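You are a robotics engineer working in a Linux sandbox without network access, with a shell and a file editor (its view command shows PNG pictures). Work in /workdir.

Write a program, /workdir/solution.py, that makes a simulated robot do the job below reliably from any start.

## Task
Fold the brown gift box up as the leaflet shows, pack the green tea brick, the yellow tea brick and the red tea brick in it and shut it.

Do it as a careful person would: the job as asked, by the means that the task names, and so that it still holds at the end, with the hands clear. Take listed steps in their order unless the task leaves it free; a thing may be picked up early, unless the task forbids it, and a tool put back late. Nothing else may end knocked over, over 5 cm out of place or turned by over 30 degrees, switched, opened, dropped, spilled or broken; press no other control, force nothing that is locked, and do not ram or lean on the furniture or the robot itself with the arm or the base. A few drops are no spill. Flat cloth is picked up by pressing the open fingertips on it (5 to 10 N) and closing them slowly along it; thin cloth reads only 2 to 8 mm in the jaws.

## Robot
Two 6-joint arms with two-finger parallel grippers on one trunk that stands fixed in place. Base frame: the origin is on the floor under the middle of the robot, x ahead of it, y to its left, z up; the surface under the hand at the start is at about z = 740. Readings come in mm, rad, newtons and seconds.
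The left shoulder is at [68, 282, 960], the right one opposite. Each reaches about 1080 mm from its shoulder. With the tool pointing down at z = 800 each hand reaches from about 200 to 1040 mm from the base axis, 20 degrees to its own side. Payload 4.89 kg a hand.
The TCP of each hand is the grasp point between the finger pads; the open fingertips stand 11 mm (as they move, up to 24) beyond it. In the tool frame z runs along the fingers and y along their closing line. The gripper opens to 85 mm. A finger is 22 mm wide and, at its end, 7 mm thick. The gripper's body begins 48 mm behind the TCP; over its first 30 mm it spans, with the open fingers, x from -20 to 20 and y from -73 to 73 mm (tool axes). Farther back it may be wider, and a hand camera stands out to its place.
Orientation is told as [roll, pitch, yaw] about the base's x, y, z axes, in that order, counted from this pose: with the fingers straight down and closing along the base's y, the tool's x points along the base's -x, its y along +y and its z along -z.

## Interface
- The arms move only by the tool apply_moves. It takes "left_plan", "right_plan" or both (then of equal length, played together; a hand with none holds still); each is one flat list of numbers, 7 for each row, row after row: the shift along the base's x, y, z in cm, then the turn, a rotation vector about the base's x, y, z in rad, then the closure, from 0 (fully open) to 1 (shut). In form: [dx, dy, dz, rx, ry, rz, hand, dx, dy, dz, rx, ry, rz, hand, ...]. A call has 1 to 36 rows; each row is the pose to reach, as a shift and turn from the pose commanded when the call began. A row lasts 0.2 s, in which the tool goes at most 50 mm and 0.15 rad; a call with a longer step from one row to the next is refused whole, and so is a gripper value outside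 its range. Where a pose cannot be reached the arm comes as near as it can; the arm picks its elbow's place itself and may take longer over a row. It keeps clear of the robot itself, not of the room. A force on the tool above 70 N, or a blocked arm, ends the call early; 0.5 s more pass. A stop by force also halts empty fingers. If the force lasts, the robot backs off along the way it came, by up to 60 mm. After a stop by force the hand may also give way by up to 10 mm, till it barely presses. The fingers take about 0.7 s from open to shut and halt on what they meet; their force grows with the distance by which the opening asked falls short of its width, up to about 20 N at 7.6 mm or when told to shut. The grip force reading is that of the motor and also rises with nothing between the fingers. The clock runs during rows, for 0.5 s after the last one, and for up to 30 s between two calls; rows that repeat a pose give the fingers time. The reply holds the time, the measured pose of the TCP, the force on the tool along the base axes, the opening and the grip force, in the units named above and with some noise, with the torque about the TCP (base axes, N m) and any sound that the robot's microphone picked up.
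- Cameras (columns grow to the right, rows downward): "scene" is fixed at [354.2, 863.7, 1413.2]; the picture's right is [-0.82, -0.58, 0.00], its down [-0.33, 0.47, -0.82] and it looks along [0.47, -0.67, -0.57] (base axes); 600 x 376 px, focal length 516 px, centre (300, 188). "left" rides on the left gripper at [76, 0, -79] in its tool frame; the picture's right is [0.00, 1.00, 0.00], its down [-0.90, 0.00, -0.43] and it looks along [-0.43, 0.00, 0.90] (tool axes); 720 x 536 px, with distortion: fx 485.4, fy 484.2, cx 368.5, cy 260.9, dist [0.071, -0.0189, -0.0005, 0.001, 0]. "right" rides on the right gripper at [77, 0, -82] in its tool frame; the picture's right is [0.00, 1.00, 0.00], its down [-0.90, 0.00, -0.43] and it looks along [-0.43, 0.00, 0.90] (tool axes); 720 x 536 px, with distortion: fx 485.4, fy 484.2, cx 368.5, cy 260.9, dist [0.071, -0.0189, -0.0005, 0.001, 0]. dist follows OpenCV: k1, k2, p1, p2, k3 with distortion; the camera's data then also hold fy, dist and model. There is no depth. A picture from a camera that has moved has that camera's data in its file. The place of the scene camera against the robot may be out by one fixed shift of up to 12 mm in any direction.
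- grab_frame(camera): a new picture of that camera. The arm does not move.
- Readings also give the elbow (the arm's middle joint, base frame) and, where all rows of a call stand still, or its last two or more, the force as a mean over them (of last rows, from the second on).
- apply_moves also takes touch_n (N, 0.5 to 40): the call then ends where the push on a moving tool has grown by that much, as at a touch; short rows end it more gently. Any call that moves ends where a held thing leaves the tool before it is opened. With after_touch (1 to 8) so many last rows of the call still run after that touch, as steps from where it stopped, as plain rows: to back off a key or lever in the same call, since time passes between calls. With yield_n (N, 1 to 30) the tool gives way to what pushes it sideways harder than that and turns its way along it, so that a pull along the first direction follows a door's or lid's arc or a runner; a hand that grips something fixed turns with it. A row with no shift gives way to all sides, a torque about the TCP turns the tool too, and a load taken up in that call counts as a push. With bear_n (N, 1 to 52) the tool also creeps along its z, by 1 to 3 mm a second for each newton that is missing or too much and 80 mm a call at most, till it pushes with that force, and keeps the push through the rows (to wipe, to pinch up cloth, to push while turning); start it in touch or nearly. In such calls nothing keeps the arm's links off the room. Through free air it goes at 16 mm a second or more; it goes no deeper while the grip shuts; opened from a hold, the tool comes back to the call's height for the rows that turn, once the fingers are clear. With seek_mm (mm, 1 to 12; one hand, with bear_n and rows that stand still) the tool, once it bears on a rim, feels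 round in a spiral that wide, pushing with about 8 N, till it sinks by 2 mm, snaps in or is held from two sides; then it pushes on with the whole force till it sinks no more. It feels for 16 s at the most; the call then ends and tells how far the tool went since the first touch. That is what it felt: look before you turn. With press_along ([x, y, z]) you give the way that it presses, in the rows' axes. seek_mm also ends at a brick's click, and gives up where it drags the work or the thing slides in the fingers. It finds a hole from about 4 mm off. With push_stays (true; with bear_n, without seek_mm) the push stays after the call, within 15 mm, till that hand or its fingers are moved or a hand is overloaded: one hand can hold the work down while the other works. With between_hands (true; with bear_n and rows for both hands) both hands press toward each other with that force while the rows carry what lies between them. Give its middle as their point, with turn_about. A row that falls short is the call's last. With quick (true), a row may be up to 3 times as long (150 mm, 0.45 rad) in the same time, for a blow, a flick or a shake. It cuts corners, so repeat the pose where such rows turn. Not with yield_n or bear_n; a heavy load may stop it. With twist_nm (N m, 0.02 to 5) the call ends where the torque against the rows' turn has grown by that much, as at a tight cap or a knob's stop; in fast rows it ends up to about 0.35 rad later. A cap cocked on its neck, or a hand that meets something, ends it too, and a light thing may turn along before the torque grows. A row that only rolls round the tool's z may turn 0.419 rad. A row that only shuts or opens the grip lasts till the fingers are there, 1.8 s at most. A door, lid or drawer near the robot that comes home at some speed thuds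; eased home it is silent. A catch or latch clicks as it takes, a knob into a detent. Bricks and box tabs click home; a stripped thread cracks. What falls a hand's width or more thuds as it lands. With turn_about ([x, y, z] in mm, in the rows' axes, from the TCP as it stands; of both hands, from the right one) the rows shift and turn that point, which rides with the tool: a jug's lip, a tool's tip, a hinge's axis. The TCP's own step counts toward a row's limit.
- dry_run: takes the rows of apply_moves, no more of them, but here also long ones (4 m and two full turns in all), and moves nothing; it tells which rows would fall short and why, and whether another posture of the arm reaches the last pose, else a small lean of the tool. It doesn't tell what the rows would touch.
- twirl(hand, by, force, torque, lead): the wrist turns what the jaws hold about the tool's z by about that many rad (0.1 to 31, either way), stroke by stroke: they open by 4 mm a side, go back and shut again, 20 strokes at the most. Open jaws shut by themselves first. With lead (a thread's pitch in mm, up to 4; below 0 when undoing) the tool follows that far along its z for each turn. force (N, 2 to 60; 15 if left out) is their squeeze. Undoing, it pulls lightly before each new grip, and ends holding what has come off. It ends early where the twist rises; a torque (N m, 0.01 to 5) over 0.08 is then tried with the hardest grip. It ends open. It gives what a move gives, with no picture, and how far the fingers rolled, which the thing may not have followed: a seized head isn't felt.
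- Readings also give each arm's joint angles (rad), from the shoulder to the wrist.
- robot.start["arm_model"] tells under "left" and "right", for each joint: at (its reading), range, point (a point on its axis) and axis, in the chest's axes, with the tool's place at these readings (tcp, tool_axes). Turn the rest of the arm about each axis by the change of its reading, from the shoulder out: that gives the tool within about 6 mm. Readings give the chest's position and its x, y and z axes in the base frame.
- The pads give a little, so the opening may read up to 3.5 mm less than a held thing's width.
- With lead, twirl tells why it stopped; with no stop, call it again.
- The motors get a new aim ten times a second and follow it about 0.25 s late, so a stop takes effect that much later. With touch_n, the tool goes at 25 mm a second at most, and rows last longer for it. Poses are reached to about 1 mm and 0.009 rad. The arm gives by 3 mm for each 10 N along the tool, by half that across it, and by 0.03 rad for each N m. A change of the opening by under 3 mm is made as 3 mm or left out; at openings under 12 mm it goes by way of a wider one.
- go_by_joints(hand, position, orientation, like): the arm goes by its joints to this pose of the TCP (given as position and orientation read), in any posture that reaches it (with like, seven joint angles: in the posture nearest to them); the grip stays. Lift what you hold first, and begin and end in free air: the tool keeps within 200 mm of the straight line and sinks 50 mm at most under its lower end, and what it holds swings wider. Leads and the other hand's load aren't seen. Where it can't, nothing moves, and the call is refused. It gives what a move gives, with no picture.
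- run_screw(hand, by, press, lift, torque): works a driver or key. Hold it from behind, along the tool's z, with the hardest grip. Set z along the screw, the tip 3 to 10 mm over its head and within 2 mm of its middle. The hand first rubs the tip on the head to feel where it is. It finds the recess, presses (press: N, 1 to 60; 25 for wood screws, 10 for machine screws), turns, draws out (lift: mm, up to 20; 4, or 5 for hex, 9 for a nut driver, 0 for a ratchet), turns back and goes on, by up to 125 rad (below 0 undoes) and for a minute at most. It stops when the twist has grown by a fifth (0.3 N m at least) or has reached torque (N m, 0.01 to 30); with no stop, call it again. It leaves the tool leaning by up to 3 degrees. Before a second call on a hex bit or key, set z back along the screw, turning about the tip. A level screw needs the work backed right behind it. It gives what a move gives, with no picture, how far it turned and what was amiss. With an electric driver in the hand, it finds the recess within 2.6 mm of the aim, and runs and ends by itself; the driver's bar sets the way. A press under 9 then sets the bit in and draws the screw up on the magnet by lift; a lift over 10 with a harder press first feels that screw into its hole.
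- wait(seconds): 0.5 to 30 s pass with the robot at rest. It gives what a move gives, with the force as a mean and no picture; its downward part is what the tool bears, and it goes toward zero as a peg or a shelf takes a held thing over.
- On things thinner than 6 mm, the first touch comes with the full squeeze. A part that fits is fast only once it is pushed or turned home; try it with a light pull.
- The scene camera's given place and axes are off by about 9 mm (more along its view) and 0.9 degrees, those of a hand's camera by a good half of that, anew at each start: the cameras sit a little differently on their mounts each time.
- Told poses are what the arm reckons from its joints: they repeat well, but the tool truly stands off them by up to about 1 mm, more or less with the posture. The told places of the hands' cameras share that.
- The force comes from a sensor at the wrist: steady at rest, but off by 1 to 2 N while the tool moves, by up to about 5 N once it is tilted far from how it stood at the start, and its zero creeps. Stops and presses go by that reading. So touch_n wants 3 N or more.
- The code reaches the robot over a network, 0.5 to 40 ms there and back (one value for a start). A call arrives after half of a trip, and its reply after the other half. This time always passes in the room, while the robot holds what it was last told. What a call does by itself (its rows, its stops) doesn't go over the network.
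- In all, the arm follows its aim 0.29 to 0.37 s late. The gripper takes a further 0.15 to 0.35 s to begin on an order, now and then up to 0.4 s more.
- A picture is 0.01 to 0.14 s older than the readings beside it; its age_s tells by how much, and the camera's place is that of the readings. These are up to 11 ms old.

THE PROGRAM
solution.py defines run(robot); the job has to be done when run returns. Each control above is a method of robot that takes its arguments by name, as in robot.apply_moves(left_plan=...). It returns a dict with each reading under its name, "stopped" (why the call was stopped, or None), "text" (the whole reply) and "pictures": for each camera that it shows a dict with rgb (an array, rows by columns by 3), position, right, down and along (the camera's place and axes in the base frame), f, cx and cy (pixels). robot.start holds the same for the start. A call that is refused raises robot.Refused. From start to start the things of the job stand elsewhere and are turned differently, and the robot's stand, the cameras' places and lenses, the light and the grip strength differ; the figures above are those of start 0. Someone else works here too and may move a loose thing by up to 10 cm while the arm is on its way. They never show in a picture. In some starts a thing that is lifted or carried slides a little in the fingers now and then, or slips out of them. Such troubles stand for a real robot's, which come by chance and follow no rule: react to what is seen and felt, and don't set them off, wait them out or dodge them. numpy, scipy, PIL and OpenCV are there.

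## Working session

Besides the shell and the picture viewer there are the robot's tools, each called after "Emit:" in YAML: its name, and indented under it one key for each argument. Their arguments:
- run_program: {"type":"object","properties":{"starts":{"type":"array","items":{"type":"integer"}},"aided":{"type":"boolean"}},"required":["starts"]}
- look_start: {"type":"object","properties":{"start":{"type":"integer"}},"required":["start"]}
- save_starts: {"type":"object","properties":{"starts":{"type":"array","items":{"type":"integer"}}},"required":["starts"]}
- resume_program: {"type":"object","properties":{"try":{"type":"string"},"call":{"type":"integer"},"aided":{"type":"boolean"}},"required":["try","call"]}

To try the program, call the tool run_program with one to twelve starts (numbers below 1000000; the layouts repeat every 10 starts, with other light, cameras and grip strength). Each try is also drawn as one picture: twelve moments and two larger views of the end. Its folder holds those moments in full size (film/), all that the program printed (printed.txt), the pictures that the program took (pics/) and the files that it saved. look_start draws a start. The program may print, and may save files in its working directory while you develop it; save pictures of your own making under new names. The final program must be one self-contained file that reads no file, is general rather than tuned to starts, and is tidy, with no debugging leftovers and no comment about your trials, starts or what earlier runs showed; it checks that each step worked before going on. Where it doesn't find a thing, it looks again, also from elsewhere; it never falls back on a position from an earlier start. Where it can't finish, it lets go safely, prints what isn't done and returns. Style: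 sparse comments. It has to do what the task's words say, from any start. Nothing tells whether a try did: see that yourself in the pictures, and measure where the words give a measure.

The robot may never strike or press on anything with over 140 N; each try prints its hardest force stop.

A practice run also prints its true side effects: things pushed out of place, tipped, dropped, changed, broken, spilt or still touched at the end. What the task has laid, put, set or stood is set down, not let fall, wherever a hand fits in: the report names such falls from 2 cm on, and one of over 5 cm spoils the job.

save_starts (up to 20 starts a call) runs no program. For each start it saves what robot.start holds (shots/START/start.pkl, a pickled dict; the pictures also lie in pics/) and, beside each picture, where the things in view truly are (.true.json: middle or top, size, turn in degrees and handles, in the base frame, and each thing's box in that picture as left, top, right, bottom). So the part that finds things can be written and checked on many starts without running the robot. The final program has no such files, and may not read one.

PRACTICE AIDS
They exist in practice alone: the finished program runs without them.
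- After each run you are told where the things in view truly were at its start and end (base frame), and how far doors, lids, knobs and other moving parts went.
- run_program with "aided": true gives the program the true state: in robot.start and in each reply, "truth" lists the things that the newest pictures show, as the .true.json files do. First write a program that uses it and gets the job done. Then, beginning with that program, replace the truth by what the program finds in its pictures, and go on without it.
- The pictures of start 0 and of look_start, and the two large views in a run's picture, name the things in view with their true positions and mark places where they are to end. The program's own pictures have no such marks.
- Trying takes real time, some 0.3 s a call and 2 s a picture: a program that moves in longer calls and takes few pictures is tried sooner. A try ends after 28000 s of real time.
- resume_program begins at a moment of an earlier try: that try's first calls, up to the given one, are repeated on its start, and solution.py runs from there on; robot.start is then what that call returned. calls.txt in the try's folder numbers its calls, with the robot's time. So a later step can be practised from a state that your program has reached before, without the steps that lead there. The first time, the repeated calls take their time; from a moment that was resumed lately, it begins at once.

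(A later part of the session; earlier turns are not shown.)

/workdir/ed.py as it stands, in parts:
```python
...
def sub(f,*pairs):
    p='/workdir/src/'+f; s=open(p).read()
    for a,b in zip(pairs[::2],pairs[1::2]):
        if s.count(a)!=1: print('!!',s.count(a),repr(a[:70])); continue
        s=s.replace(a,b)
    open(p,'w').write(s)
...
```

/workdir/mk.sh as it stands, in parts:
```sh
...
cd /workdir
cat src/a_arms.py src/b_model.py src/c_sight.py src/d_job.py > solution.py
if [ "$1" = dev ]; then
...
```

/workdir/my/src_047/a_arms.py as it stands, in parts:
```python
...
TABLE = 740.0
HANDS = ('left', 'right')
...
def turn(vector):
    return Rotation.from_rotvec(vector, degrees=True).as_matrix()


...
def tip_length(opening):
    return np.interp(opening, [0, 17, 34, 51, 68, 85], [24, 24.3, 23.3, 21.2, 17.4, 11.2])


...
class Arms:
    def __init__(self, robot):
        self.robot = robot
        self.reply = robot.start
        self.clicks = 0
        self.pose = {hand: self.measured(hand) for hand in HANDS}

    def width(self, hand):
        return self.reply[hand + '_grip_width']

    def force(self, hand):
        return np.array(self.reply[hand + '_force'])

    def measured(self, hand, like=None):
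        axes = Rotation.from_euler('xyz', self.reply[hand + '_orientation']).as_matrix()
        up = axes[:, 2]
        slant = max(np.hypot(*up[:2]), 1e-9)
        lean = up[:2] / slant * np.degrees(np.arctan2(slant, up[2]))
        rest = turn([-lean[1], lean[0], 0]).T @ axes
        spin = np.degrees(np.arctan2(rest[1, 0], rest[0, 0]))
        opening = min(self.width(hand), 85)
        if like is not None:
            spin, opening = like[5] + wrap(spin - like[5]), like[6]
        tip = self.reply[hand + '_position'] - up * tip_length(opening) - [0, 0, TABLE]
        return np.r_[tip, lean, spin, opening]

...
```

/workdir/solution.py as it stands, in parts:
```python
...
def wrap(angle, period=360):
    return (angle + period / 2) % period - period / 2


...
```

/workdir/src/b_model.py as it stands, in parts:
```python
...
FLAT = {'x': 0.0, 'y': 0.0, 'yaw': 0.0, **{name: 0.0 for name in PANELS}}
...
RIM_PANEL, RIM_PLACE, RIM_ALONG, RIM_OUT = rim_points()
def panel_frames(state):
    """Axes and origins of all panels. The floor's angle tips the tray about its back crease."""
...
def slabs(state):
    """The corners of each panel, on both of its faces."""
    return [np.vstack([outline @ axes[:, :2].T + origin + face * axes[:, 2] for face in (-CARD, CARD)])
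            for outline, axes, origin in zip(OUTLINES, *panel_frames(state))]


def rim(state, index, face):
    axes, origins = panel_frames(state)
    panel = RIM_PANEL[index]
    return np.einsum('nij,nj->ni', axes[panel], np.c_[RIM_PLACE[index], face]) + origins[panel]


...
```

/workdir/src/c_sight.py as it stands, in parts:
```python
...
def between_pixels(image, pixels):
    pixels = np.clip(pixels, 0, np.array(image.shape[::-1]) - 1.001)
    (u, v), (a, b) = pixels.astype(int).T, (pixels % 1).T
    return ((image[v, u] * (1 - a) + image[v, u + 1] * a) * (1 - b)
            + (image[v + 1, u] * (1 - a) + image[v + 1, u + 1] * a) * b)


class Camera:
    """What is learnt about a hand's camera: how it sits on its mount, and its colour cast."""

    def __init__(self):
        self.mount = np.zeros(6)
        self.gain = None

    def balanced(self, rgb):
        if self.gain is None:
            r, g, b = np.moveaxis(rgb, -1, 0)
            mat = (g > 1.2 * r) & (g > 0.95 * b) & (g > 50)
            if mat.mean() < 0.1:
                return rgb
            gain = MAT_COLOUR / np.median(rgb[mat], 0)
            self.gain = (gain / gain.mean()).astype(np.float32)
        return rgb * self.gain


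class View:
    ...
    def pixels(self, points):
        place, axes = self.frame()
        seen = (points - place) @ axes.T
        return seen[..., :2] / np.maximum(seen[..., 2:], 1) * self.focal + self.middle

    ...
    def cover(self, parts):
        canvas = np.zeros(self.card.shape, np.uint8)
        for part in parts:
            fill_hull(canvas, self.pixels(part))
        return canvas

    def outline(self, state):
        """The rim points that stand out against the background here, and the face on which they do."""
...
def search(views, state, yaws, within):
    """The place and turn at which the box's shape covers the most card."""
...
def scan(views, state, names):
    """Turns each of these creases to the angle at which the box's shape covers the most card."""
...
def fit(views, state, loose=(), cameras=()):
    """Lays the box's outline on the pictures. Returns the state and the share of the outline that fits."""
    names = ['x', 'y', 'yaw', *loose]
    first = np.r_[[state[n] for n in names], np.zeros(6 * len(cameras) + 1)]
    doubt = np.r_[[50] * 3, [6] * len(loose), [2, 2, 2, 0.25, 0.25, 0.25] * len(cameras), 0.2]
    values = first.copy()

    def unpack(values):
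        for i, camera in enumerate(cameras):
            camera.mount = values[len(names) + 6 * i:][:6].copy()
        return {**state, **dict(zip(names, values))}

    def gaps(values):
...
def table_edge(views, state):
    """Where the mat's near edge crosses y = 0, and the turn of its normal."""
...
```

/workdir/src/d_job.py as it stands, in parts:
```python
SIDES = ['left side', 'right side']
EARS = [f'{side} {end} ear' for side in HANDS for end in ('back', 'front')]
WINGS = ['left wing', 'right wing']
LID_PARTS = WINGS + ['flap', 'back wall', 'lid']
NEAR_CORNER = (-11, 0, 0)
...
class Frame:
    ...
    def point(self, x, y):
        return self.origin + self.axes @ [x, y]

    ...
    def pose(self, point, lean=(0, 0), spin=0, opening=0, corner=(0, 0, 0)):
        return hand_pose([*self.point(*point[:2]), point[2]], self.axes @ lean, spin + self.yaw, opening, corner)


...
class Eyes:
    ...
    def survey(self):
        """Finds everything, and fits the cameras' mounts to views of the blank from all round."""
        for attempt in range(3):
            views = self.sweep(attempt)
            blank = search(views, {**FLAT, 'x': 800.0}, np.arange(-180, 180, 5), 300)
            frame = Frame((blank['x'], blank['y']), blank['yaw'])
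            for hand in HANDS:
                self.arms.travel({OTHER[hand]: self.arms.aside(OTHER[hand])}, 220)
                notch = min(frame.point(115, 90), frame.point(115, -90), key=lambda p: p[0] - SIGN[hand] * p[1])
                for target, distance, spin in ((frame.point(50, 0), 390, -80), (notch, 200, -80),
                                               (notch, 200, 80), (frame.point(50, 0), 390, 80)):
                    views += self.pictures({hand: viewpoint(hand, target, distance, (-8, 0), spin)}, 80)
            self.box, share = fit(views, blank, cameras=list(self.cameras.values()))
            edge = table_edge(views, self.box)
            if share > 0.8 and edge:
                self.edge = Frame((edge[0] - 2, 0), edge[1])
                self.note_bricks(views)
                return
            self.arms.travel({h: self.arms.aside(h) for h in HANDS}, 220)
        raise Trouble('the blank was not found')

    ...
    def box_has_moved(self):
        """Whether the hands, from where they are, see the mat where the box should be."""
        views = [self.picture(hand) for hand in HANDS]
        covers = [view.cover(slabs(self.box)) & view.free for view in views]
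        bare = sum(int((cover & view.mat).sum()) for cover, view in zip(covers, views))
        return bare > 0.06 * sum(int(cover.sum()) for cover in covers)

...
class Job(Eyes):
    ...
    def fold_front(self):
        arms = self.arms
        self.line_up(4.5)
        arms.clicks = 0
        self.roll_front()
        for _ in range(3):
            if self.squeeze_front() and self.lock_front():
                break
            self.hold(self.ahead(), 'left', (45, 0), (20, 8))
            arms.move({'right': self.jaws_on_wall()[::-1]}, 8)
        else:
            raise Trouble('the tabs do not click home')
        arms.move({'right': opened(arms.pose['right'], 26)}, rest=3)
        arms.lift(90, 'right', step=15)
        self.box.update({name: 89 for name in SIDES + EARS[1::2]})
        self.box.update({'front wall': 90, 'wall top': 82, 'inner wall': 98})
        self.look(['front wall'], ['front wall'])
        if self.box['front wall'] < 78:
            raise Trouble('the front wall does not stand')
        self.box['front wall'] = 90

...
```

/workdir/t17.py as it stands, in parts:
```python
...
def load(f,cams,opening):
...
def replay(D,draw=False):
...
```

```bash
cd /workdir; cat > t19.py <<'E'
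from t17 import *
from multiprocessing import Pool
def fit2(views, state, loose=(), cameras=(), scales=(8,3,1.2), nfev=15, dm=2, da=0.25, ftol=1e-4):
    names = ['x', 'y', 'yaw', *loose]
    first = np.r_[[state[n] for n in names], np.zeros(6 * len(cameras) + 1)]
    doubt = np.r_[[50] * 3, [6] * len(loose), [dm,dm,dm,da,da,da] * len(cameras), 0.2]
    values = first.copy()
    def unpack(values):
        for i, camera in enumerate(cameras):
            camera.mount = values[len(names) + 6 * i:][:6].copy()
        return {**state, **dict(zip(names, values))}
    def gaps(values):
        axes, origins = panel_frames(unpack(values))
        found = []
        for view, (index, face) in zip(views, outlines):
            panel = RIM_PANEL[index]
            points = np.einsum('nij,nj->ni', axes[panel], np.c_[RIM_PLACE[index], face]) + origins[panel]
            found.append(between_pixels(view.gap, view.pixels(points)) + values[-1])
        return np.concatenate(found)
    def misfit(values):
        gap = gaps(values)
        return np.r_[np.sign(gap) * scale * np.sqrt(np.log1p((gap / scale) ** 2)), (values - first) / doubt]
    log=[]
    for scale in scales:
        outlines = [view.outline(unpack(values)) for view in views]
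        r=least_squares(misfit, values, max_nfev=nfev, ftol=ftol); values=r.x
        log.append((scale,r.nfev,round(r.cost),values.round(1)))
    gap = gaps(values)
    return unpack(values), float((np.abs(gap) < 3).sum() / max(len(gap), 60)),log
def setup(D):
    fs=[f for f in sorted(glob.glob(D+'/pics/*.json')) if not f.split('/')[-1].startswith('000')]
    cams={h:Camera() for h in HANDS}
    views=[load(f,cams,0)[0] for f in fs[:12]]
    return fs,cams,views,search(views[:4],{**FLAT,'x':800.0},np.arange(-180,180,5),300)
if __name__=='__main__':
    np.set_printoptions(suppress=True,linewidth=200)
    D=sys.argv[1]
    fs,cams,views,blank=setup(D)
    box,share,log=fit2(views,blank,cameras=list(cams.values()),scales=(20,8,8,3,3,1.2,1.2),nfev=60,ftol=1e-6)
    for l in log: print(*l)
    print(share)
    tiles=[]
    for v in views[4:]:
        im=np.clip(v.rgb,0,255).astype(np.uint8).copy()
        idx,face=v.outline(box); px=v.pixels(rim(box,idx,face)); g=between_pixels(v.gap,px)
        for p,e in zip(px,g): cv2.circle(im,tuple(int(x) for x in p.round()),4,(0,255,0) if abs(e)<2 else (255,0,0) if e>0 else (0,0,255),-1)
        print(len(g),np.percentile(g,[5,25,50,75,95]).round(1))
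        tiles.append(cv2.resize(im,(400,298),interpolation=cv2.INTER_AREA))
    Image.fromarray(np.vstack([np.hstack(tiles[k:k+4]) for k in (0,4)])).save('my/cal.png')
E
python3 t19.py runs/053_start9848; cat runs/053_start9848/printed.txt
```

```text
20 9 2016 [763.   78.4  40.2   1.1  -2.9  -0.6   0.1   0.2   0.1  -2.6   0.1   1.7   0.1   0.2  -0.4  -0.5]
8 15 1717 [762.9  78.4  40.2   1.   -2.9  -0.6   0.1   0.2   0.1  -2.3  -0.4   1.9   0.2   0.2  -0.4  -0.5]
8 4 1637 [762.9  78.4  40.2   0.9  -2.9  -0.7   0.1   0.2   0.1  -2.3  -0.4   1.8   0.2   0.2  -0.4  -0.5]
3 27 1154 [762.6  77.9  40.    1.1  -2.9  -0.6   0.1   0.3  -0.   -4.2   5.    3.1  -0.6   0.1  -0.6  -0.4]
3 6 1149 [762.6  78.   40.    1.2  -2.9  -0.6   0.1   0.3  -0.   -4.1   4.9   3.1  -0.5   0.1  -0.5  -0.4]
1.2 11 564 [762.6  77.8  40.    1.1  -2.6  -0.7   0.1   0.3  -0.   -4.2   5.6   3.6  -0.6   0.1  -0.5  -0.5]
1.2 7 565 [762.7  77.8  40.    1.1  -2.6  -0.7   0.1   0.3  -0.   -4.2   5.5   3.6  -0.6   0.1  -0.5  -0.5]
0.9152
151 [-2.1 -1.3  0.1  0.8  1.2]
74 [-3.6  0.4  1.   1.3  2.8]
73 [-2.7  0.6  1.4  1.7  2.6]
121 [-1.2  0.   0.4  0.7  0.9]
142 [-1.5 -0.2  0.5  2.   2.6]
55 [-1.6  0.5  0.7  1.1  1.6]
70 [-14.2  -5.2   0.3   4.1  12.8]
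121 [-3.  -1.4 -0.2  2.2  3.7]
The box is folded, packed and shut.
```

View /workdir/my/cal.png

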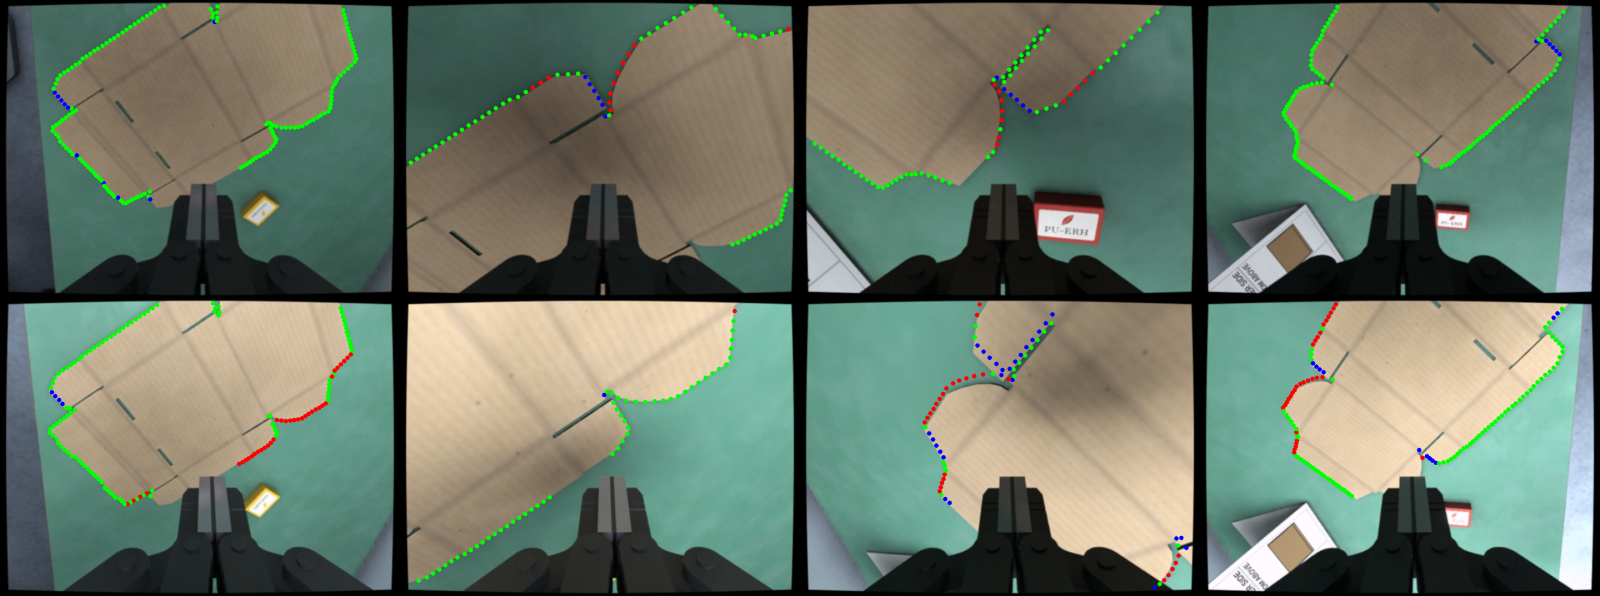

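```bash
cd /workdir; cat > t20.py <<'E'
from t17 import *
from t19 import setup
from multiprocessing import Pool
def frame(self):
    m=self.camera.mount; m=np.r_[m,np.zeros(12-len(m))]
    return self.place + m[:3] @ self.axes + m[6:9], turn(m[3:6]) @ self.axes @ turn(m[9:12]).T
View.frame=frame
def fit3(views, state, cameras, scales, d):
    names = ['x', 'y', 'yaw']; K=len(d)
    first = np.r_[[state[n] for n in names], np.zeros(K * len(cameras) + 1)]
    doubt = np.r_[[50] * 3, list(d) * len(cameras), 0.2]
    values = first.copy()
    def unpack(values):
        for i, camera in enumerate(cameras):
            camera.mount = values[len(names) + K * i:][:K].copy()
        return {**state, **dict(zip(names, values))}
    def gaps(values):
        axes, origins = panel_frames(unpack(values))
        found = []
        for view, (index, face) in zip(views, outlines):
            panel = RIM_PANEL[index]
            points = np.einsum('nij,nj->ni', axes[panel], np.c_[RIM_PLACE[index], face]) + origins[panel]
            found.append(between_pixels(view.gap, view.pixels(points)) + values[-1])
        return np.concatenate(found)
    def misfit(values):
        gap = gaps(values)
        return np.r_[np.sign(gap) * scale * np.sqrt(np.log1p((gap / scale) ** 2)), (values - first) / doubt]
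    for scale in scales:
        outlines = [view.outline(unpack(values)) for view in views]
        values=least_squares(misfit, values, max_nfev=15, ftol=1e-4).x
    gap = gaps(values)
    return unpack(values), float((np.abs(gap) < 3).mean()), np.sqrt(np.mean(np.minimum(gap**2,100)))
M=[2,2,2,.25,.25,.25]
VAR={'now':((8,3,1.2),M),'wide':((8,8),M),'off':((8,3,1.2),M+[.3,.3,.3]),'offrot':((8,3,1.2),M+[.3,.3,.3,.04,.04,.04])}
def one(D):
    res={}
    fs,cams,views,blank=setup(D)
    for name,(scales,d) in VAR.items():
        for c in cams.values(): c.mount=np.zeros(6)
        box,share,rms=fit3(views,blank,list(cams.values()),scales,d); box0=box
        i=12; held=[]; bare=[]
        while i<min(len(fs)-1,70):
            a,b=(int(f.split('/')[-1][:3]) for f in fs[i:i+2])
            if b!=a+1 or 'left' not in fs[i]: i+=1; continue
            (v0,p0),(v1,p1)=load(fs[i],cams,0),load(fs[i+1],cams,0); vs=[v0,v1]; i+=2
            if p0[2]>40:
                b2=search(vs,box,box['yaw']+np.arange(-72,73,4),250); b2,sh=fit(vs,b2)
                if sh<0.8: break
                box=b2; continue
            g=[]
            for v in vs:
                idx,face=v.outline(box); g.append(np.abs(between_pixels(v.gap,v.pixels(rim(box,idx,face)))).mean())
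            held.append(g)
            covers=[v.cover(slabs(box))&v.free for v in vs]
            bare.append(sum(int((c&v.mat).sum()) for c,v in zip(covers,vs))/sum(int(c.sum()) for c in covers))
        res[name]=(share,rms,np.mean(held,0),max(bare),[box0[k] for k in ('x','y','yaw')],[c.mount.copy() for c in cams.values()])
    return D,res
if __name__=='__main__':
    np.set_printoptions(suppress=True,linewidth=200)
    with Pool(6) as p: R=p.map(one,sorted(glob.glob('runs/05[23]_*')))
    import pickle; pickle.dump(R,open('my/cal.pkl','wb'))
    for D,res in R:
        print(f'{D[9:]:11s}',' | '.join(f'{r[1]:.1f} {r[2].round(0)} {100*r[3]:.1f}' for r in res.values()), [m[6:9].round(1).tolist() for m in res['off'][5]])
    for n in VAR: print(n,'rms',np.mean([r[n][1] for _,r in R]).round(2),'held',np.mean([r[n][2] for _,r in R]).round(2),np.max([r[n][2] for _,r in R]).round(1))
E
time python3 t20.py
```

```text
start50     1.8 [4. 2.] 0.8 | 1.7 [2. 2.] 0.6 | 1.4 [2. 2.] 1.5 | 1.4 [1. 2.] 1.2 [[-1.0, -0.5, -0.5], [1.0, 0.5, 0.3]]
start51     1.2 [2. 2.] 0.5 | 1.2 [2. 2.] 0.4 | 1.1 [1. 2.] 0.9 | 1.0 [2. 1.] 0.6 [[-0.5, -0.9, -0.1], [0.5, 0.9, -0.1]]
start52     0.8 [2. 2.] 1.0 | 0.8 [2. 2.] 0.8 | 0.8 [3. 2.] 1.1 | 0.7 [3. 2.] 1.2 [[0.2, 0.0, 0.2], [-0.2, -0.0, 0.2]]
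start53     1.5 [4. 2.] 0.8 | 1.4 [3. 1.] 0.6 | 1.2 [1. 2.] 1.1 | 1.1 [1. 1.] 0.9 [[-1.1, -0.4, -0.3], [1.1, 0.4, -0.2]]
start54     1.7 [8. 5.] 2.9 | 1.5 [4. 3.] 1.5 | 1.3 [1. 2.] 0.5 | 1.2 [1. 2.] 0.6 [[0.6, 0.7, -0.3], [-0.6, -0.7, -0.5]]
start55     1.1 [1. 2.] 0.6 | 1.1 [1. 2.] 0.5 | 1.1 [1. 1.] 0.6 | 1.1 [1. 1.] 0.6 [[0.6, -0.1, 0.0], [-0.6, 0.1, -0.4]]
start56     1.4 [5. 6.] 3.6 | 1.2 [5. 3.] 2.6 | 0.9 [4. 3.] 1.8 | 0.8 [4. 2.] 1.9 [[0.2, 0.8, -0.0], [-0.2, -0.8, -0.1]]
start57     1.0 [2. 4.] 2.0 | 1.0 [2. 5.] 2.2 | 0.7 [2. 3.] 1.4 | 0.7 [2. 3.] 1.6 [[-0.3, 0.7, -0.2], [0.3, -0.7, 0.6]]
start58     1.1 [2. 3.] 1.5 | 1.0 [2. 1.] 0.9 | 1.0 [2. 1.] 0.6 | 0.9 [2. 2.] 1.0 [[-0.5, 0.2, -0.4], [0.5, -0.2, -0.4]]
start59     1.7 [2. 9.] 3.1 | 1.5 [1. 5.] 1.8 | 1.3 [2. 2.] 0.9 | 1.1 [2. 2.] 1.0 [[0.2, 0.9, -0.5], [-0.2, -0.9, -0.1]]
start1060   1.5 [5. 2.] 1.9 | 1.4 [4. 2.] 1.5 | 1.2 [2. 1.] 0.9 | 1.1 [1. 1.] 0.8 [[-0.6, 0.7, -0.5], [0.6, -0.7, 0.1]]
start10959  1.2 [1. 2.] 0.4 | 1.1 [2. 2.] 0.3 | 1.2 [1. 1.] 0.4 | 1.1 [2. 1.] 0.4 [[0.2, -0.4, -0.5], [-0.2, 0.4, -0.4]]
start2171   1.1 [2. 1.] 0.8 | 1.1 [2. 1.] 0.6 | 1.0 [2. 1.] 0.6 | 0.9 [1. 1.] 0.6 [[-0.5, -0.1, -0.3], [0.5, 0.1, -0.3]]
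start3282   1.8 [4. 8.] 3.5 | 1.4 [4. 2.] 1.9 | 0.9 [1. 2.] 0.8 | 0.7 [2. 1.] 1.0 [[-1.1, 0.8, -0.1], [1.1, -0.8, 0.5]]
start4393   1.3 [1. 3.] 0.5 | 1.3 [1. 3.] 0.5 | 1.2 [3. 1.] 1.2 | 1.1 [2. 1.] 1.1 [[0.4, -0.8, -0.4], [-0.4, 0.8, -0.5]]
start5404   1.3 [2. 2.] 0.4 | 1.2 [2. 2.] 0.4 | 1.2 [1. 2.] 0.8 | 1.2 [1. 2.] 0.6 [[0.3, -0.6, -0.3], [-0.3, 0.6, -0.5]]
start6515   1.6 [ 1. 10.] 3.2 | 1.4 [1. 5.] 1.5 | 1.1 [2. 3.] 0.9 | 1.0 [2. 2.] 0.8 [[-0.5, 0.8, -0.4], [0.5, -0.8, -0.2]]
start7626   1.3 [6. 2.] 0.8 | 1.2 [3. 2.] 0.9 | 0.9 [3. 2.] 2.0 | 0.7 [4. 2.] 1.9 [[0.5, -1.2, -0.0], [-0.5, 1.2, 0.1]]
start8737   1.2 [3. 3.] 2.2 | 1.1 [2. 3.] 1.8 | 0.8 [3. 3.] 1.5 | 0.7 [2. 3.] 1.3 [[0.9, -0.1, 0.3], [-0.9, 0.1, 0.2]]
start9848   1.9 [ 3. 18.] 6.1 | 1.7 [4. 2.] 2.0 | 1.2 [1. 1.] 0.9 | 0.9 [1. 1.] 1.1 [[-0.2, 1.3, -0.3], [0.2, -1.3, -0.4]]
now rms 1.37 held 3.76 18.3
wide rms 1.27 held 2.47 4.9
off rms 1.07 held 1.86 3.5
offrot rms 0.98 held 1.84 4.0
real	3m34.705s
user	6m55.051s
sys	0m2.391s
```

Emit:
save_starts:
  starts: [50,51,52,53,54,55,56,57,58,59,1060,2171,3282,4393,5404,6515,7626,8737,9848,10959]

```text
shots/50: start.pkl, pics/000_scene.true.json, pics/000_right.true.json, pics/000_left.true.json
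shots/51: start.pkl, pics/000_scene.true.json, pics/000_right.true.json, pics/000_left.true.json
shots/52: start.pkl, pics/000_scene.true.json, pics/000_right.true.json, pics/000_left.true.json
shots/53: start.pkl, pics/000_scene.true.json, pics/000_right.true.json, pics/000_left.true.json
shots/54: start.pkl, pics/000_scene.true.json, pics/000_right.true.json, pics/000_left.true.json
shots/55: start.pkl, pics/000_scene.true.json, pics/000_right.true.json, pics/000_left.true.json
shots/56: start.pkl, pics/000_scene.true.json, pics/000_right.true.json, pics/000_left.true.json
shots/57: start.pkl, pics/000_scene.true.json, pics/000_right.true.json, pics/000_left.true.json
shots/58: start.pkl, pics/000_scene.true.json, pics/000_right.true.json, pics/000_left.true.json
shots/59: start.pkl, pics/000_scene.true.json, pics/000_right.true.json, pics/000_left.true.json
shots/1060: start.pkl, pics/000_scene.true.json, pics/000_right.true.json, pics/000_left.true.json
shots/2171: start.pkl, pics/000_scene.true.json, pics/000_right.true.json, pics/000_left.true.json
shots/3282: start.pkl, pics/000_scene.true.json, pics/000_right.true.json, pics/000_left.true.json
shots/4393: start.pkl, pics/000_scene.true.json, pics/000_right.true.json, pics/000_left.true.json
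shots/5404: start.pkl, pics/000_scene.true.json, pics/000_right.true.json, pics/000_left.true.json
shots/6515: start.pkl, pics/000_scene.true.json, pics/000_right.true.json, pics/000_left.true.json
shots/7626: start.pkl, pics/000_scene.true.json, pics/000_right.true.json, pics/000_left.true.json
shots/8737: start.pkl, pics/000_scene.true.json, pics/000_right.true.json, pics/000_left.true.json
shots/9848: start.pkl, pics/000_scene.true.json, pics/000_right.true.json, pics/000_left.true.json
shots/10959: start.pkl, pics/000_scene.true.json, pics/000_right.true.json, pics/000_left.true.json
```

```bash
cd /workdir; python3 - <<'E'
import pickle,json,numpy as np
from solution import *
np.set_printoptions(suppress=True,linewidth=200)
R=pickle.load(open('my/cal.pkl','rb'))
j=json.load(open('shots/9848/pics/000_scene.true.json'))
print(json.dumps(j)[:900])
E
```

```text
{"time_s": 0.0, "things": [{"name": "brown gift box", "centre": [764.0, 79.0, 741.0], "size": [173.0, 128.0, 3.0], "yaw": -50.0, "tilt": 0, "foot_top_z": [740.0, 743.0], "box": [326, 180, 398, 233]}, {"name": "tea brick", "centre": [852.0, -215.0, 749.0], "size": [56.0, 40.0, 18.0], "yaw": -41.0, "tilt": 0, "foot_top_z": [740.0, 758.0], "box": [356, 130, 376, 146]}, {"name": "brown gift box inside", "top": [766.0, 80.0, 743.0], "size": [146.0, 91.0], "yaw": -50.0}, {"name": "tea brick", "centre": [933.0, -74.0, 749.0], "size": [56.0, 40.0, 18.0], "yaw": -119.0, "tilt": 0, "foot_top_z": [740.0, 758.0], "box": [311, 147, 335, 164]}, {"name": "tea brick", "centre": [755.0, 339.0, 749.0], "size": [56.0, 40.0, 18.0], "yaw": 171.0, "tilt": 0, "foot_top_z": [740.0, 758.0], "box": [306, 262, 338, 291]}, {"name": "brown gift box inner wall", "centre": [659.0, -10.0, 741.0], "handles": [[648.0, -1
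```

```bash
cd /workdir; python3 - <<'E'
import pickle,json,numpy as np
from solution import *
np.set_printoptions(suppress=True,linewidth=200)
R=pickle.load(open('my/cal.pkl','rb'))
E={}
for D,res in R:
    s=D.split('start')[1]
    t=[t for t in json.load(open(f'shots/{s}/pics/000_scene.true.json'))['things'] if t['name']=='brown gift box'][0]
    for n,r in res.items():
        E.setdefault(n,[]).append([r[4][0]-t['centre'][0],r[4][1]-t['centre'][1],wrap(r[4][2]-t['yaw'],90)])
for n,e in E.items():
    e=np.array(e); print(n,'mean',e.mean(0).round(2),'sd',e.std(0).round(2),'max',np.abs(e).max(0).round(1))
E
grep -n "place\b\|\.mount\|Camera(" src/*.py | grep -v "^src/z_dev" ; grep -n "Camera\|mount\|Arms\|measured" src/z_dev.py
```

```text
now mean [-0.22 -0.06  0.03] sd [0.66 0.53 0.29] max [1.5 1.2 0.5]
wide mean [-0.16  0.04  0.05] sd [0.6  0.51 0.3 ] max [1.1 0.9 0.6]
off mean [-0.4   0.03  0.06] sd [0.65 0.52 0.27] max [1.5 0.9 0.4]
offrot mean [0.02 0.15 0.07] sd [0.53 0.65 0.28] max [1.2 1.3 0.5]
src/b_model.py:45:    """Points along the panels' rims: panel number, place, outward direction."""
src/c_sight.py:36:        self.mount = np.zeros(6)
src/c_sight.py:53:        self.place = np.array(picture['position']) - [0, 0, TABLE]
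src/c_sight.py:60:        self.free = self.unhidden(pose, 30 if not camera.mount.any() else 16)
src/c_sight.py:86:        mount = self.camera.mount
src/c_sight.py:87:        return self.place + mount[:3] @ self.axes, turn(mount[3:]) @ self.axes
src/c_sight.py:90:        place, axes = self.frame()
src/c_sight.py:91:        seen = (points - place) @ axes.T
src/c_sight.py:95:        place, axes = self.frame()
src/c_sight.py:97:        return (place + rays * (z - place[2]) / np.minimum(rays[:, 2:], -0.05))[:, :2]
src/c_sight.py:215:    """The place and turn at which the box's shape covers the most card."""
src/c_sight.py:255:            camera.mount = values[len(names) + 6 * i:][:6].copy()
src/d_job.py:10:# Each brick's place in the tray: x toward the front wall, y, and the width by which it is gripped to go there.
src/d_job.py:49:        self.cameras = {hand: Camera() for hand in HANDS}
src/d_job.py:98:                far = np.linalg.norm(brick[:2] - view.place[:2])
src/d_job.py:109:        """Looks down on the place where a brick should be."""
src/d_job.py:127:                    seen = None if colour in self.bricks else self.sight(view, colour, view.place)
src/d_job.py:135:        """Measures the box's place and the creases that are loose; the scanned ones may be at any angle."""
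src/d_job.py:413:        place = goal + flat_turn(angle) @ (self.ahead().origin - start)
src/d_job.py:414:        self.box.update(x=place[0], y=place[1], yaw=self.box['yaw'] + angle)
src/d_job.py:710:        """Looks into the tray. A brick that doesn't lie flat in its place has to be taken again."""
src/d_job.py:722:                in_place = (np.abs(frame.local(brick) - slot) + half < BRICK[1::-1] / 2 + 9).all()
src/d_job.py:723:                if in_place and frame.local(brick)[0] + half[0] < FLAP_GAP:
30:                o = f'[{s.n}] '; Q = {h: A.measured(h) for h in HANDS}
40:                pickle.dump((r['pictures'][h], h, A.measured(h, A.pose[h]), r.get('truth'), s.job.cameras[h].mount, s.job.cameras[h].gain, dict(s.job.box)), open(f'v{s.n:03d}.pkl', 'wb'))
49:    for c in cameras: o += f' {c.mount}'
97:        for h in HANDS: job.cameras[h].mount, job.cameras[h].gain = saved['cams'][h]
101:            if job.edge: pickle.dump({**{k: getattr(job, k) for k in KEEP}, 'n': SPY.n, 'edge': (job.edge.origin, job.edge.yaw), 'pose': job.arms.pose, 'clicks': job.arms.clicks, 'cams': {h: (c.mount, c.gain) for h, c in job.cameras.items()}}, open(f'state{i}.pkl', 'wb'))
```

```bash
cd /workdir; cp -r src my/src_053; python3 - <<'E'
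from ed import *
sub('c_sight.py',
'''    """What is learnt about a hand's camera: how it sits on its mount, and its colour cast."""

    def __init__(self):
        self.mount = np.zeros(6)
''','''    """What is learnt about a hand's camera: how it sits on its mount, its arm's offset in x and y, its colour cast."""

    def __init__(self):
        self.mount = np.zeros(6)
        self.offset = np.zeros(2)
''',
'''        return self.place + mount[:3] @ self.axes, turn(mount[3:]) @ self.axes''',
'''        return self.place + mount[:3] @ self.axes + np.r_[self.camera.offset, 0], turn(mount[3:]) @ self.axes''',
'np.zeros(6 * len(cameras) + 1)','np.zeros(8 * len(cameras) + 1)',
'[2, 2, 2, 0.25, 0.25, 0.25] * len(cameras)','[2, 2, 2, 0.25, 0.25, 0.25, 0.3, 0.3] * len(cameras)',
'''        for i, camera in enumerate(cameras):
            camera.mount = values[len(names) + 6 * i:][:6].copy()
''','''        for camera, learnt in zip(cameras, values[len(names):-1].reshape(-1, 8).copy()):
            camera.mount, camera.offset = learnt[:6], learnt[6:]
''')
sub('a_arms.py',
'''        self.clicks = 0
        self.pose = {hand: self.measured(hand) for hand in HANDS}
''','''        self.clicks = 0
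        self.offset = {hand: np.zeros(2) for hand in HANDS}
        self.pose = {hand: self.measured(hand) for hand in HANDS}

    def correct(self, hand, offset):
        """From now on the hand is taken to stand this far off its readings."""
        self.pose[hand] = self.pose[hand] + np.r_[offset - self.offset[hand], np.zeros(5)]
        self.offset[hand] = offset
''',
"up * tip_length(opening) - [0, 0, TABLE]","up * tip_length(opening) + np.r_[self.offset[hand], -TABLE]")
sub('d_job.py',
'''                self.edge = Frame((edge[0] - 2, 0), edge[1])
''','''                self.edge = Frame((edge[0] - 2, 0), edge[1])
                for hand, camera in self.cameras.items():
                    self.arms.correct(hand, camera.offset)
''',
'bare > 0.06 * sum','bare > 0.1 * sum')
E
sh mk.sh final; awk 'length>120' solution.py; ls runs/053_start3282/pics/*.json | tail -14 | sed 's/.*\///;s/.json//' | tr '\n' ' '
cat > t21.py <<'E'
from t17 import *
from t19 import setup
from multiprocessing import Pool
def one(D):
    fs,cams,views,blank=setup(D)
    box,share=fit(views,blank,cameras=list(cams.values()))
    edge=table_edge(views,box); edge=Frame((edge[0]-2,0),edge[1])
    o=f'{D[9:]:11s} {share:.2f} {[c.offset.round(1).tolist() for c in cams.values()]} bare {max(x[1] for x in replay(D)[1])}'
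    st={**FLAT,**{n:89 for n in SIDES+EARS},'front wall':90,'wall top':82,'inner wall':98,'left wing':91,'right wing':91,'back wall':88,'lid':92,'flap':88,'yaw':edge.yaw-90}
    st['x'],st['y']=edge.point(105,0)
    for pair in ([fs[-4:-2]] if '3282' in D else [])+[fs[-2:]]:
        vs=[load(pair[0],cams,0)[0],load(pair[1],cams,63)[0]]
        b=search(vs,st,st['yaw']+np.arange(-20,21,4),150); L=['back wall','lid']
        b,s=fit(vs,b,L); b,s=max((b,s),fit(vs,scan(vs,b,['lid','back wall']),L),key=lambda f:f[1])
        o+=f"  | {s:.2f} {b['back wall']:.0f}+{b['lid']:.0f}={b['back wall']+b['lid']:.0f}"
    return o
if __name__=='__main__':
    with Pool(6) as p: print('\n'.join(p.map(one,sorted(glob.glob('runs/'+sys.argv[1]+'_*')))))
E
python3 t21.py '05[23]'
```

```text
302_right 309_left 310_right 313_left 315_left 317_left 322_left 329_left 330_right 333_left 354_left 355_right 377_left 378_right start50     0.97 [[-1.0, -0.5], [1.0, 0.5]] bare 0.016  | 1.00 86+92=178
start51     0.97 [[-0.5, -0.9], [0.5, 0.9]] bare 0.009  | 1.00 87+92=178
start52     0.99 [[0.2, 0.0], [-0.2, -0.0]] bare 0.011  | 1.00 86+92=178
start53     0.96 [[-1.1, -0.4], [1.1, 0.4]] bare 0.011  | 1.00 86+92=178
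start54     0.96 [[0.6, 0.7], [-0.6, -0.7]] bare 0.006  | 1.00 86+92=178
start55     0.97 [[0.6, -0.1], [-0.6, 0.1]] bare 0.006  | 1.00 87+91=179
start56     0.98 [[0.2, 0.8], [-0.2, -0.8]] bare 0.018  | 1.00 86+92=178
start57     1.00 [[-0.3, 0.7], [0.3, -0.7]] bare 0.014  | 1.00 86+92=178
start58     0.98 [[-0.4, 0.2], [0.4, -0.2]] bare 0.007  | 1.00 86+93=178
start59     0.96 [[0.2, 0.9], [-0.2, -0.9]] bare 0.01  | 1.00 86+92=178
start1060   0.97 [[-0.6, 0.7], [0.6, -0.7]] bare 0.01  | 1.00 86+93=178
start10959  0.96 [[0.2, -0.4], [-0.2, 0.4]] bare 0.005  | 1.00 87+92=179
start2171   0.97 [[-0.5, -0.1], [0.5, 0.1]] bare 0.007  | 1.00 86+92=178
start3282   0.99 [[-1.1, 0.8], [1.1, -0.8]] bare 0.008  | 1.00 86+92=178  | 1.00 86+92=178
start4393   0.96 [[0.4, -0.8], [-0.4, 0.8]] bare 0.013  | 1.00 86+92=178
start5404   0.97 [[0.3, -0.6], [-0.3, 0.6]] bare 0.009  | 1.00 86+92=178
start6515   0.97 [[-0.5, 0.8], [0.5, -0.8]] bare 0.01  | 1.00 86+92=178
start7626   0.99 [[0.5, -1.2], [-0.5, 1.2]] bare 0.02  | 1.00 86+92=178
start8737   0.99 [[0.9, -0.1], [-0.9, 0.1]] bare 0.014  | 1.00 85+93=178
start9848   0.96 [[-0.2, 1.3], [0.2, -1.3]] bare 0.009  | 1.00 86+93=178
```

```bash
cd /workdir; sed -n 18,45p src/z_dev.py; for d in runs/04[3-9]_* runs/05[01]_*; do [ -f $d/log.txt ] && echo "$d $(grep -a 'wait' $d/log.txt | tail -1 | cut -c1-170)"; done | tail -45; tail -48 runs/053_start3282/calls.txt | tr '\n' ';'
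```

```text
                if k != 'tea brick': s.T[k] = t; s.fresh.append(k)
    def angles(s):
        return ' '.join(f"{short(k)}={t['now']:.0f}{'' if k in s.fresh else '?'}" for k, t in sorted(s.T.items()) if abs(t.get('now', 0)) > 0.6)
    def __getattr__(s, name):
        def call(**kw):
            r = getattr(s.r, name)(**kw); s.n += 1; s.note(r)
            odd = [l for l in r['text'].split('\n') if (':' not in l[:34] or l.startswith(('sound', 'heard'))) and 'joints allow' not in l and not l.startswith('stopped')]
            if name != 'grab_frame':
                if odd: log(f'  [{s.n}] TEXT', str(odd)[:300])
                if r.get('stopped'): log(f'  [{s.n}] STOP', r['stopped'][:110])
                A = s.job.arms; old = A.reply; A.reply = r
                f = s.job.behind() if abs(wrap(s.job.box['yaw'])) > 60 and s.job.box['front wall'] else s.job.ahead()
                o = f'[{s.n}] '; Q = {h: A.measured(h) for h in HANDS}
                for h in HANDS:
                    if h + '_plan' in kw or np.linalg.norm(A.force(h)) > 4:
                        q = Q[h]; o += f"{h[0]}:{np.r_[f.local(q), q[2]].round().astype(int)} F{np.r_[A.force(h)[:2] @ f.axes, A.force(h)[2]]} " + (f'w{q[6]:.1f} ' if q[6] > 1 else '')
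                A.reply = old; b = s.T.get('')
                if b: o += f"box{f.local(np.array(b['centre'])).round().astype(int)} {wrap(b['yaw'] + 90 - s.job.box['yaw']):.0f} {b.get('tilt') or ''} " + s.angles()
                print(o, file=FULL, flush=True)
                s.hist.append((f'{s.n} ', {h: q + [0, 0, TABLE, 0, 0, 0, 0] for h, q in Q.items()}, dict(s.T), np.r_[f.origin, TABLE], f.yaw, list(s.B)))
            elif s.job:
                h = kw['camera']; A = s.job.arms
                pickle.dump((r['pictures'][h], h, A.measured(h, A.pose[h]), r.get('truth'), s.job.cameras[h].mount, s.job.cameras[h].gain, dict(s.job.box)), open(f'v{s.n:03d}.pkl', 'wb'))
            return r
        return call
_fit = fit
def fit(views, state, loose=(), cameras=()):
    S, q = _fit(views, state, loose, cameras); b = SPY.T.get('')
runs/043_start21 
runs/043_start25 
runs/043_start26 
runs/043_start29 
runs/043_start30 
runs/043_start33 
runs/044_start21 
runs/044_start25 
runs/044_start26 
runs/044_start29 
runs/044_start30 
runs/044_start33 
runs/045_start33 
runs/046_start31 
runs/046_start32 
runs/046_start34 
runs/046_start35 
runs/046_start36 
runs/046_start37 
runs/046_start38 
runs/046_start39 
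runs/046_start40 
runs/046_start43 
runs/047_start21 
runs/047_start22 
runs/047_start24 
runs/047_start26 
runs/047_start27 
runs/047_start28 
runs/047_start29 
runs/047_start36 
runs/048_start36 
runs/049_start36 
runs/050_start21 
runs/051_start21 
281 844.9 s grab_frame;282 845.0 s grab_frame;283 847.9 s apply_moves;284 850.6 s apply_moves;285 850.6 s grab_frame;286 856.5 s apply_moves;287 858.1 s apply_moves;288 862.4 s apply_moves;289 868.1 s apply_moves;290 870.7 s apply_moves;291 872.6 s apply_moves;292 874.0 s apply_moves;293 876.3 s apply_moves;294 880.1 s apply_moves;295 881.6 s apply_moves;296 882.9 s apply_moves;297 883.9 s apply_moves;298 887.8 s apply_moves;299 890.0 s apply_moves;300 891.5 s apply_moves;301 893.1 s apply_moves;302 918.7 s wait;303 920.5 s apply_moves;304 926.2 s apply_moves;305 926.2 s grab_frame;306 926.3 s grab_frame;307 932.3 s apply_moves;308 933.9 s apply_moves;309 938.2 s apply_moves;310 943.9 s apply_moves;311 946.7 s apply_moves;312 948.5 s apply_moves;313 950.0 s apply_moves;314 952.3 s apply_moves;315 956.1 s apply_moves;316 957.6 s apply_moves;317 958.8 s apply_moves;318 959.9 s apply_moves;319 963.8 s apply_moves;320 966.0 s apply_moves;321 967.5 s apply_moves;322 969.1 s apply_moves;323 994.6 s wait;324 996.5 s apply_moves;325 1002.2 s apply_moves;326 1002.2 s grab_frame;327 1002.3 s grab_frame;328 1005.6 s apply_moves;
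```

```bash
cd /workdir; for d in runs/04[3467]_* runs/05[01]_*; do [ -f $d/full.txt ] && echo "${d#runs/} $(grep -a -E 'l:\[ *5[0-9] +-?[0-9] +(4[5-9]|5[0-9])\]' $d/full.txt | tail -1 | cut -c1-70)"; done; cp solution.py my/final_054.py; cat > solution.py <<'E'
import numpy as np
def run(robot):
    r=robot.start
    print({k:r[k] for k in r if k.startswith('left') and 'joint' not in k}, 'tip z', r['left_position'][2]-24-740)
E
```

```text
043_start21 
043_start25 
043_start26 
043_start29 
043_start30 
043_start33 [397] l:[52  0 48] F[-1.3  0.3  4.8] box[ 3 -1] -0  BW=87? FW=89 IW=94
044_start21 
044_start25 [486] l:[51 -1 48] F[ 0.4 -0.1  3.7] box[3 0] -0  BW=87? FW=89 IW=87 L
044_start26 [465] l:[52  0 49] F[-1.7  1.9  6.2] box[ 3 -1] 0  BW=87? FW=89 IW=95 
044_start29 
044_start30 [348] l:[52  1 48] F[-1.7 -0.   5. ] box[1 0] 0  BW=87? FW=89 IW=94 LB
044_start33 
046_start31 [305] l:[51  0 48] F[-1.5  0.9  6. ] r:[-110    0  109] F[ 3.7 -2.   0
046_start32 [339] l:[52  0 49] F[-0.7  0.4  5.1] box[0 0] -0  BW=87? FW=89 IW=94 L
046_start34 [297] l:[52  0 49] F[-1.7 -0.5  4.9] box[ 4 -1] -0  BW=87 FW=89 IW=93 
046_start35 [296] l:[51  0 48] F[-1.1  1.1  3.7] box[2 0] 0  BW=87? FW=89 IW=94 LB
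046_start36 
046_start37 [283] l:[52  0 47] F[-0.3 -0.7  1.7] box[4 0] -1  BW=87? FW=89 IW=94 L
046_start38 [297] l:[51  0 49] F[-1.   2.4  4.9] box[ 3 -1] 0  BW=87? FW=89 IW=95 
046_start39 [286] l:[51  0 48] F[-0.1  1.2  4.2] box[3 0] -0  BW=87? FW=89 IW=94 L
046_start40 [303] l:[52  0 48] F[-1.4  0.4  5.7] box[ 3 -1] -0  BW=87? FW=89 IW=93
046_start43 [286] l:[52  0 48] F[-0.5  1.5  4.3] box[3 0] -0  BW=87? FW=89 IW=93 L
047_start21 
047_start22 [374] l:[51  0 49] F[0.9 0.2 7.3] box[3 0] 0  BW=87? FW=89 IW=92 LBE=8
047_start24 [392] l:[52  0 49] F[-1.4  0.9  5.2] box[ 3 -2] -0  BW=87? FW=89 IW=94
047_start26 
047_start27 [419] l:[50  0 59] F[-1.3  5.8 27.3] box[ 3 -2] -0  BW=87? FW=89 IW=94
047_start28 [402] l:[52 -1 48] F[-0.4  0.2  7.4] box[2 0] -0  BW=87? FW=89 IW=94 L
047_start29 [359] l:[51  0 48] F[-0.6  0.6  4.3] box[3 0] -0  BW=87? FW=89 IW=94 L
047_start36 [453] l:[52 -1 48] F[-0.4  0.7  2.9] box[ 5 -1] 0  BW=87? FW=90 IW=102
050_start21 
051_start21 
```

Emit:
resume_program:
  try: "053_start3282"
  call: 302
  aided: true

```text
start 3282: the program ran to its end; ended at 919 s after 0 calls; force stops 0; side effects: gift box roll is still touched; gift box lid is still touched; picture: runs/055_start3282/film.png
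truly, at the start (base frame, mm): brown gift box middle [828.0, 2.0, 741.0], turned 4.0 degrees; tea brick middle [796.0, -297.0, 749.0], turned -111.0 degrees; brown gift box inside top [828.0, 3.0, 743.0], turned 4.0 degrees; tea brick middle [626.0, -77.0, 749.0], turned 127.0 degrees; tea brick middle [840.0, 342.0, 749.0], turned -61.0 degrees; brown gift box left lid wing middle [716.0, 164.0, 741.0], turned to 0.0 degrees (shut 90.0, open 0.0); brown gift box lid flap middle [809.0, 246.0, 741.0], turned to 0.0 degrees (shut 90.0, open 0.0); brown gift box lid middle [815.0, 169.0, 741.0], turned to -0.0 degrees (shut 90.0, open 0.0); brown gift box left back ear middle [713.0, 79.0, 741.0], turned to 0.0 degrees (shut 90.0, open 0.0); brown gift box back wall middle [821.0, 88.0, 741.0], turned to -0.0 degrees (shut 90.0, open 0.0); brown gift box left front ear middle [726.0, -96.0, 741.0], turned to -0.0 degrees (shut 90.0, open 0.0); brown gift box right lid wing middle [913.0, 180.0, 741.0], turned to 0.0 degrees (shut 90.0, open 0.0); brown gift box left side middle [719.0, -7.0, 741.0], turned to 0.0 degrees (shut 90.0, open 0.0); brown gift box inner wall middle [838.0, -136.0, 741.0], turned to 0.0 degrees (shut 90.0, open 0.0); brown gift box wall top middle [836.0, -111.0, 741.0], turned to -0.0 degrees (shut 90.0, open 0.0); brown gift box right back ear middle [930.0, 96.0, 741.0], turned to 0.0 degrees (shut 90.0, open 0.0)
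truly, at the end (base frame, mm): brown gift box middle [682.0, 4.0, 741.0], turned -180.0 degrees; tea brick middle [640.0, 6.0, 752.0], turned 0.0 degrees; brown gift box wall top middle [682.0, 65.0, 787.0], turned to 88.4 degrees (shut 90.0, open 0.0); brown gift box lid flap middle [682.0, 57.0, 768.0], turned to 86.7 degrees (shut 90.0, open 0.0); brown gift box inner wall middle [682.0, 61.0, 765.0], turned to 90.8 degrees (shut 90.0, open 0.0); brown gift box front wall middle [682.0, 68.0, 764.0], turned to 89.3 degrees (shut 90.0, open 0.0); brown gift box lid middle [682.0, -3.0, 787.0], turned to 92.8 degrees (shut 90.0, open 0.0); brown gift box right front ear middle [624.0, 65.0, 764.0], turned to 89.6 degrees (shut 90.0, open 0.0); brown gift box right lid wing middle [600.0, -1.0, 770.0], turned to 89.4 degrees (shut 90.0, open 0.0); brown gift box left lid wing middle [764.0, 0.0, 770.0], turned to 90.3 degrees (shut 90.0, open 0.0); brown gift box right side middle [595.0, 4.0, 764.0], turned to 89.9 degrees (shut 90.0, open 0.0); brown gift box left side middle [768.0, 4.0, 764.0], turned to 89.9 degrees (shut 90.0, open 0.0); brown gift box back wall middle [682.0, -61.0, 764.0], turned to 87.2 degrees (shut 90.0, open 0.0); brown gift box right back ear middle [621.0, -57.0, 764.0], turned to 89.4 degrees (shut 90.0, open 0.0); brown gift box left back ear middle [743.0, -57.0, 764.0], turned to 89.4 degrees (shut 90.0, open 0.0)
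truly, parts that move: brown gift box left lid wing turns from 90 (shut) to 0 (open) degrees: 0 at the start, 0 to 152.6 on the way, 90.3 at the end; brown gift box lid flap turns from 90 (shut) to 0 (open) degrees: 0 at the start, 0 to 103.8 on the way, 86.7 at the end; brown gift box lid turns from 90 (shut) to 0 (open) degrees: -0 at the start, -1.3 to 92.8 on the way, 92.8 at the end; brown gift box left back ear turns from 90 (shut) to 0 (open) degrees: 0 at the start, -43.7 to 148.6 on the way, 89.4 at the end; brown gift box back wall turns from 90 (shut) to 0 (open) degrees: -0 at the start, -0.3 to 90.6 on the way, 87.2 at the end; brown gift box left front ear turns from 90 (shut) to 0 (open) degrees: -0 at the start, -43.8 to 140.5 on the way, 89.6 at the end; brown gift box right lid wing turns from 90 (shut) to 0 (open) degrees: 0 at the start, 0 to 151 on the way, 89.4 at the end; brown gift box left side turns from 90 (shut) to 0 (open) degrees: 0 at the start, 0 to 150.2 on the way, 89.9 at the end
{'left_position': [680.3, 53.7, 812.4], 'left_orientation': [0.002, 0.0, -1.565], 'left_force': [-0.1, -0.3, 4.8], 'left_mean force': [-0.26, -0.19, 4.87], 'left_ft_torque': [0.04, 0.11, 0.03], 'left_grip_width': 0.0, 'left_grasp_force': 25.9, 'left_elbow': [325.1, 317.0, 1276.1]} tip z 48.39999999999998
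```

```bash
cd /workdir; cp my/final_053.py solution.py; ls runs | tail -3
```

```text
053_start8737
053_start9848
055_start3282
```

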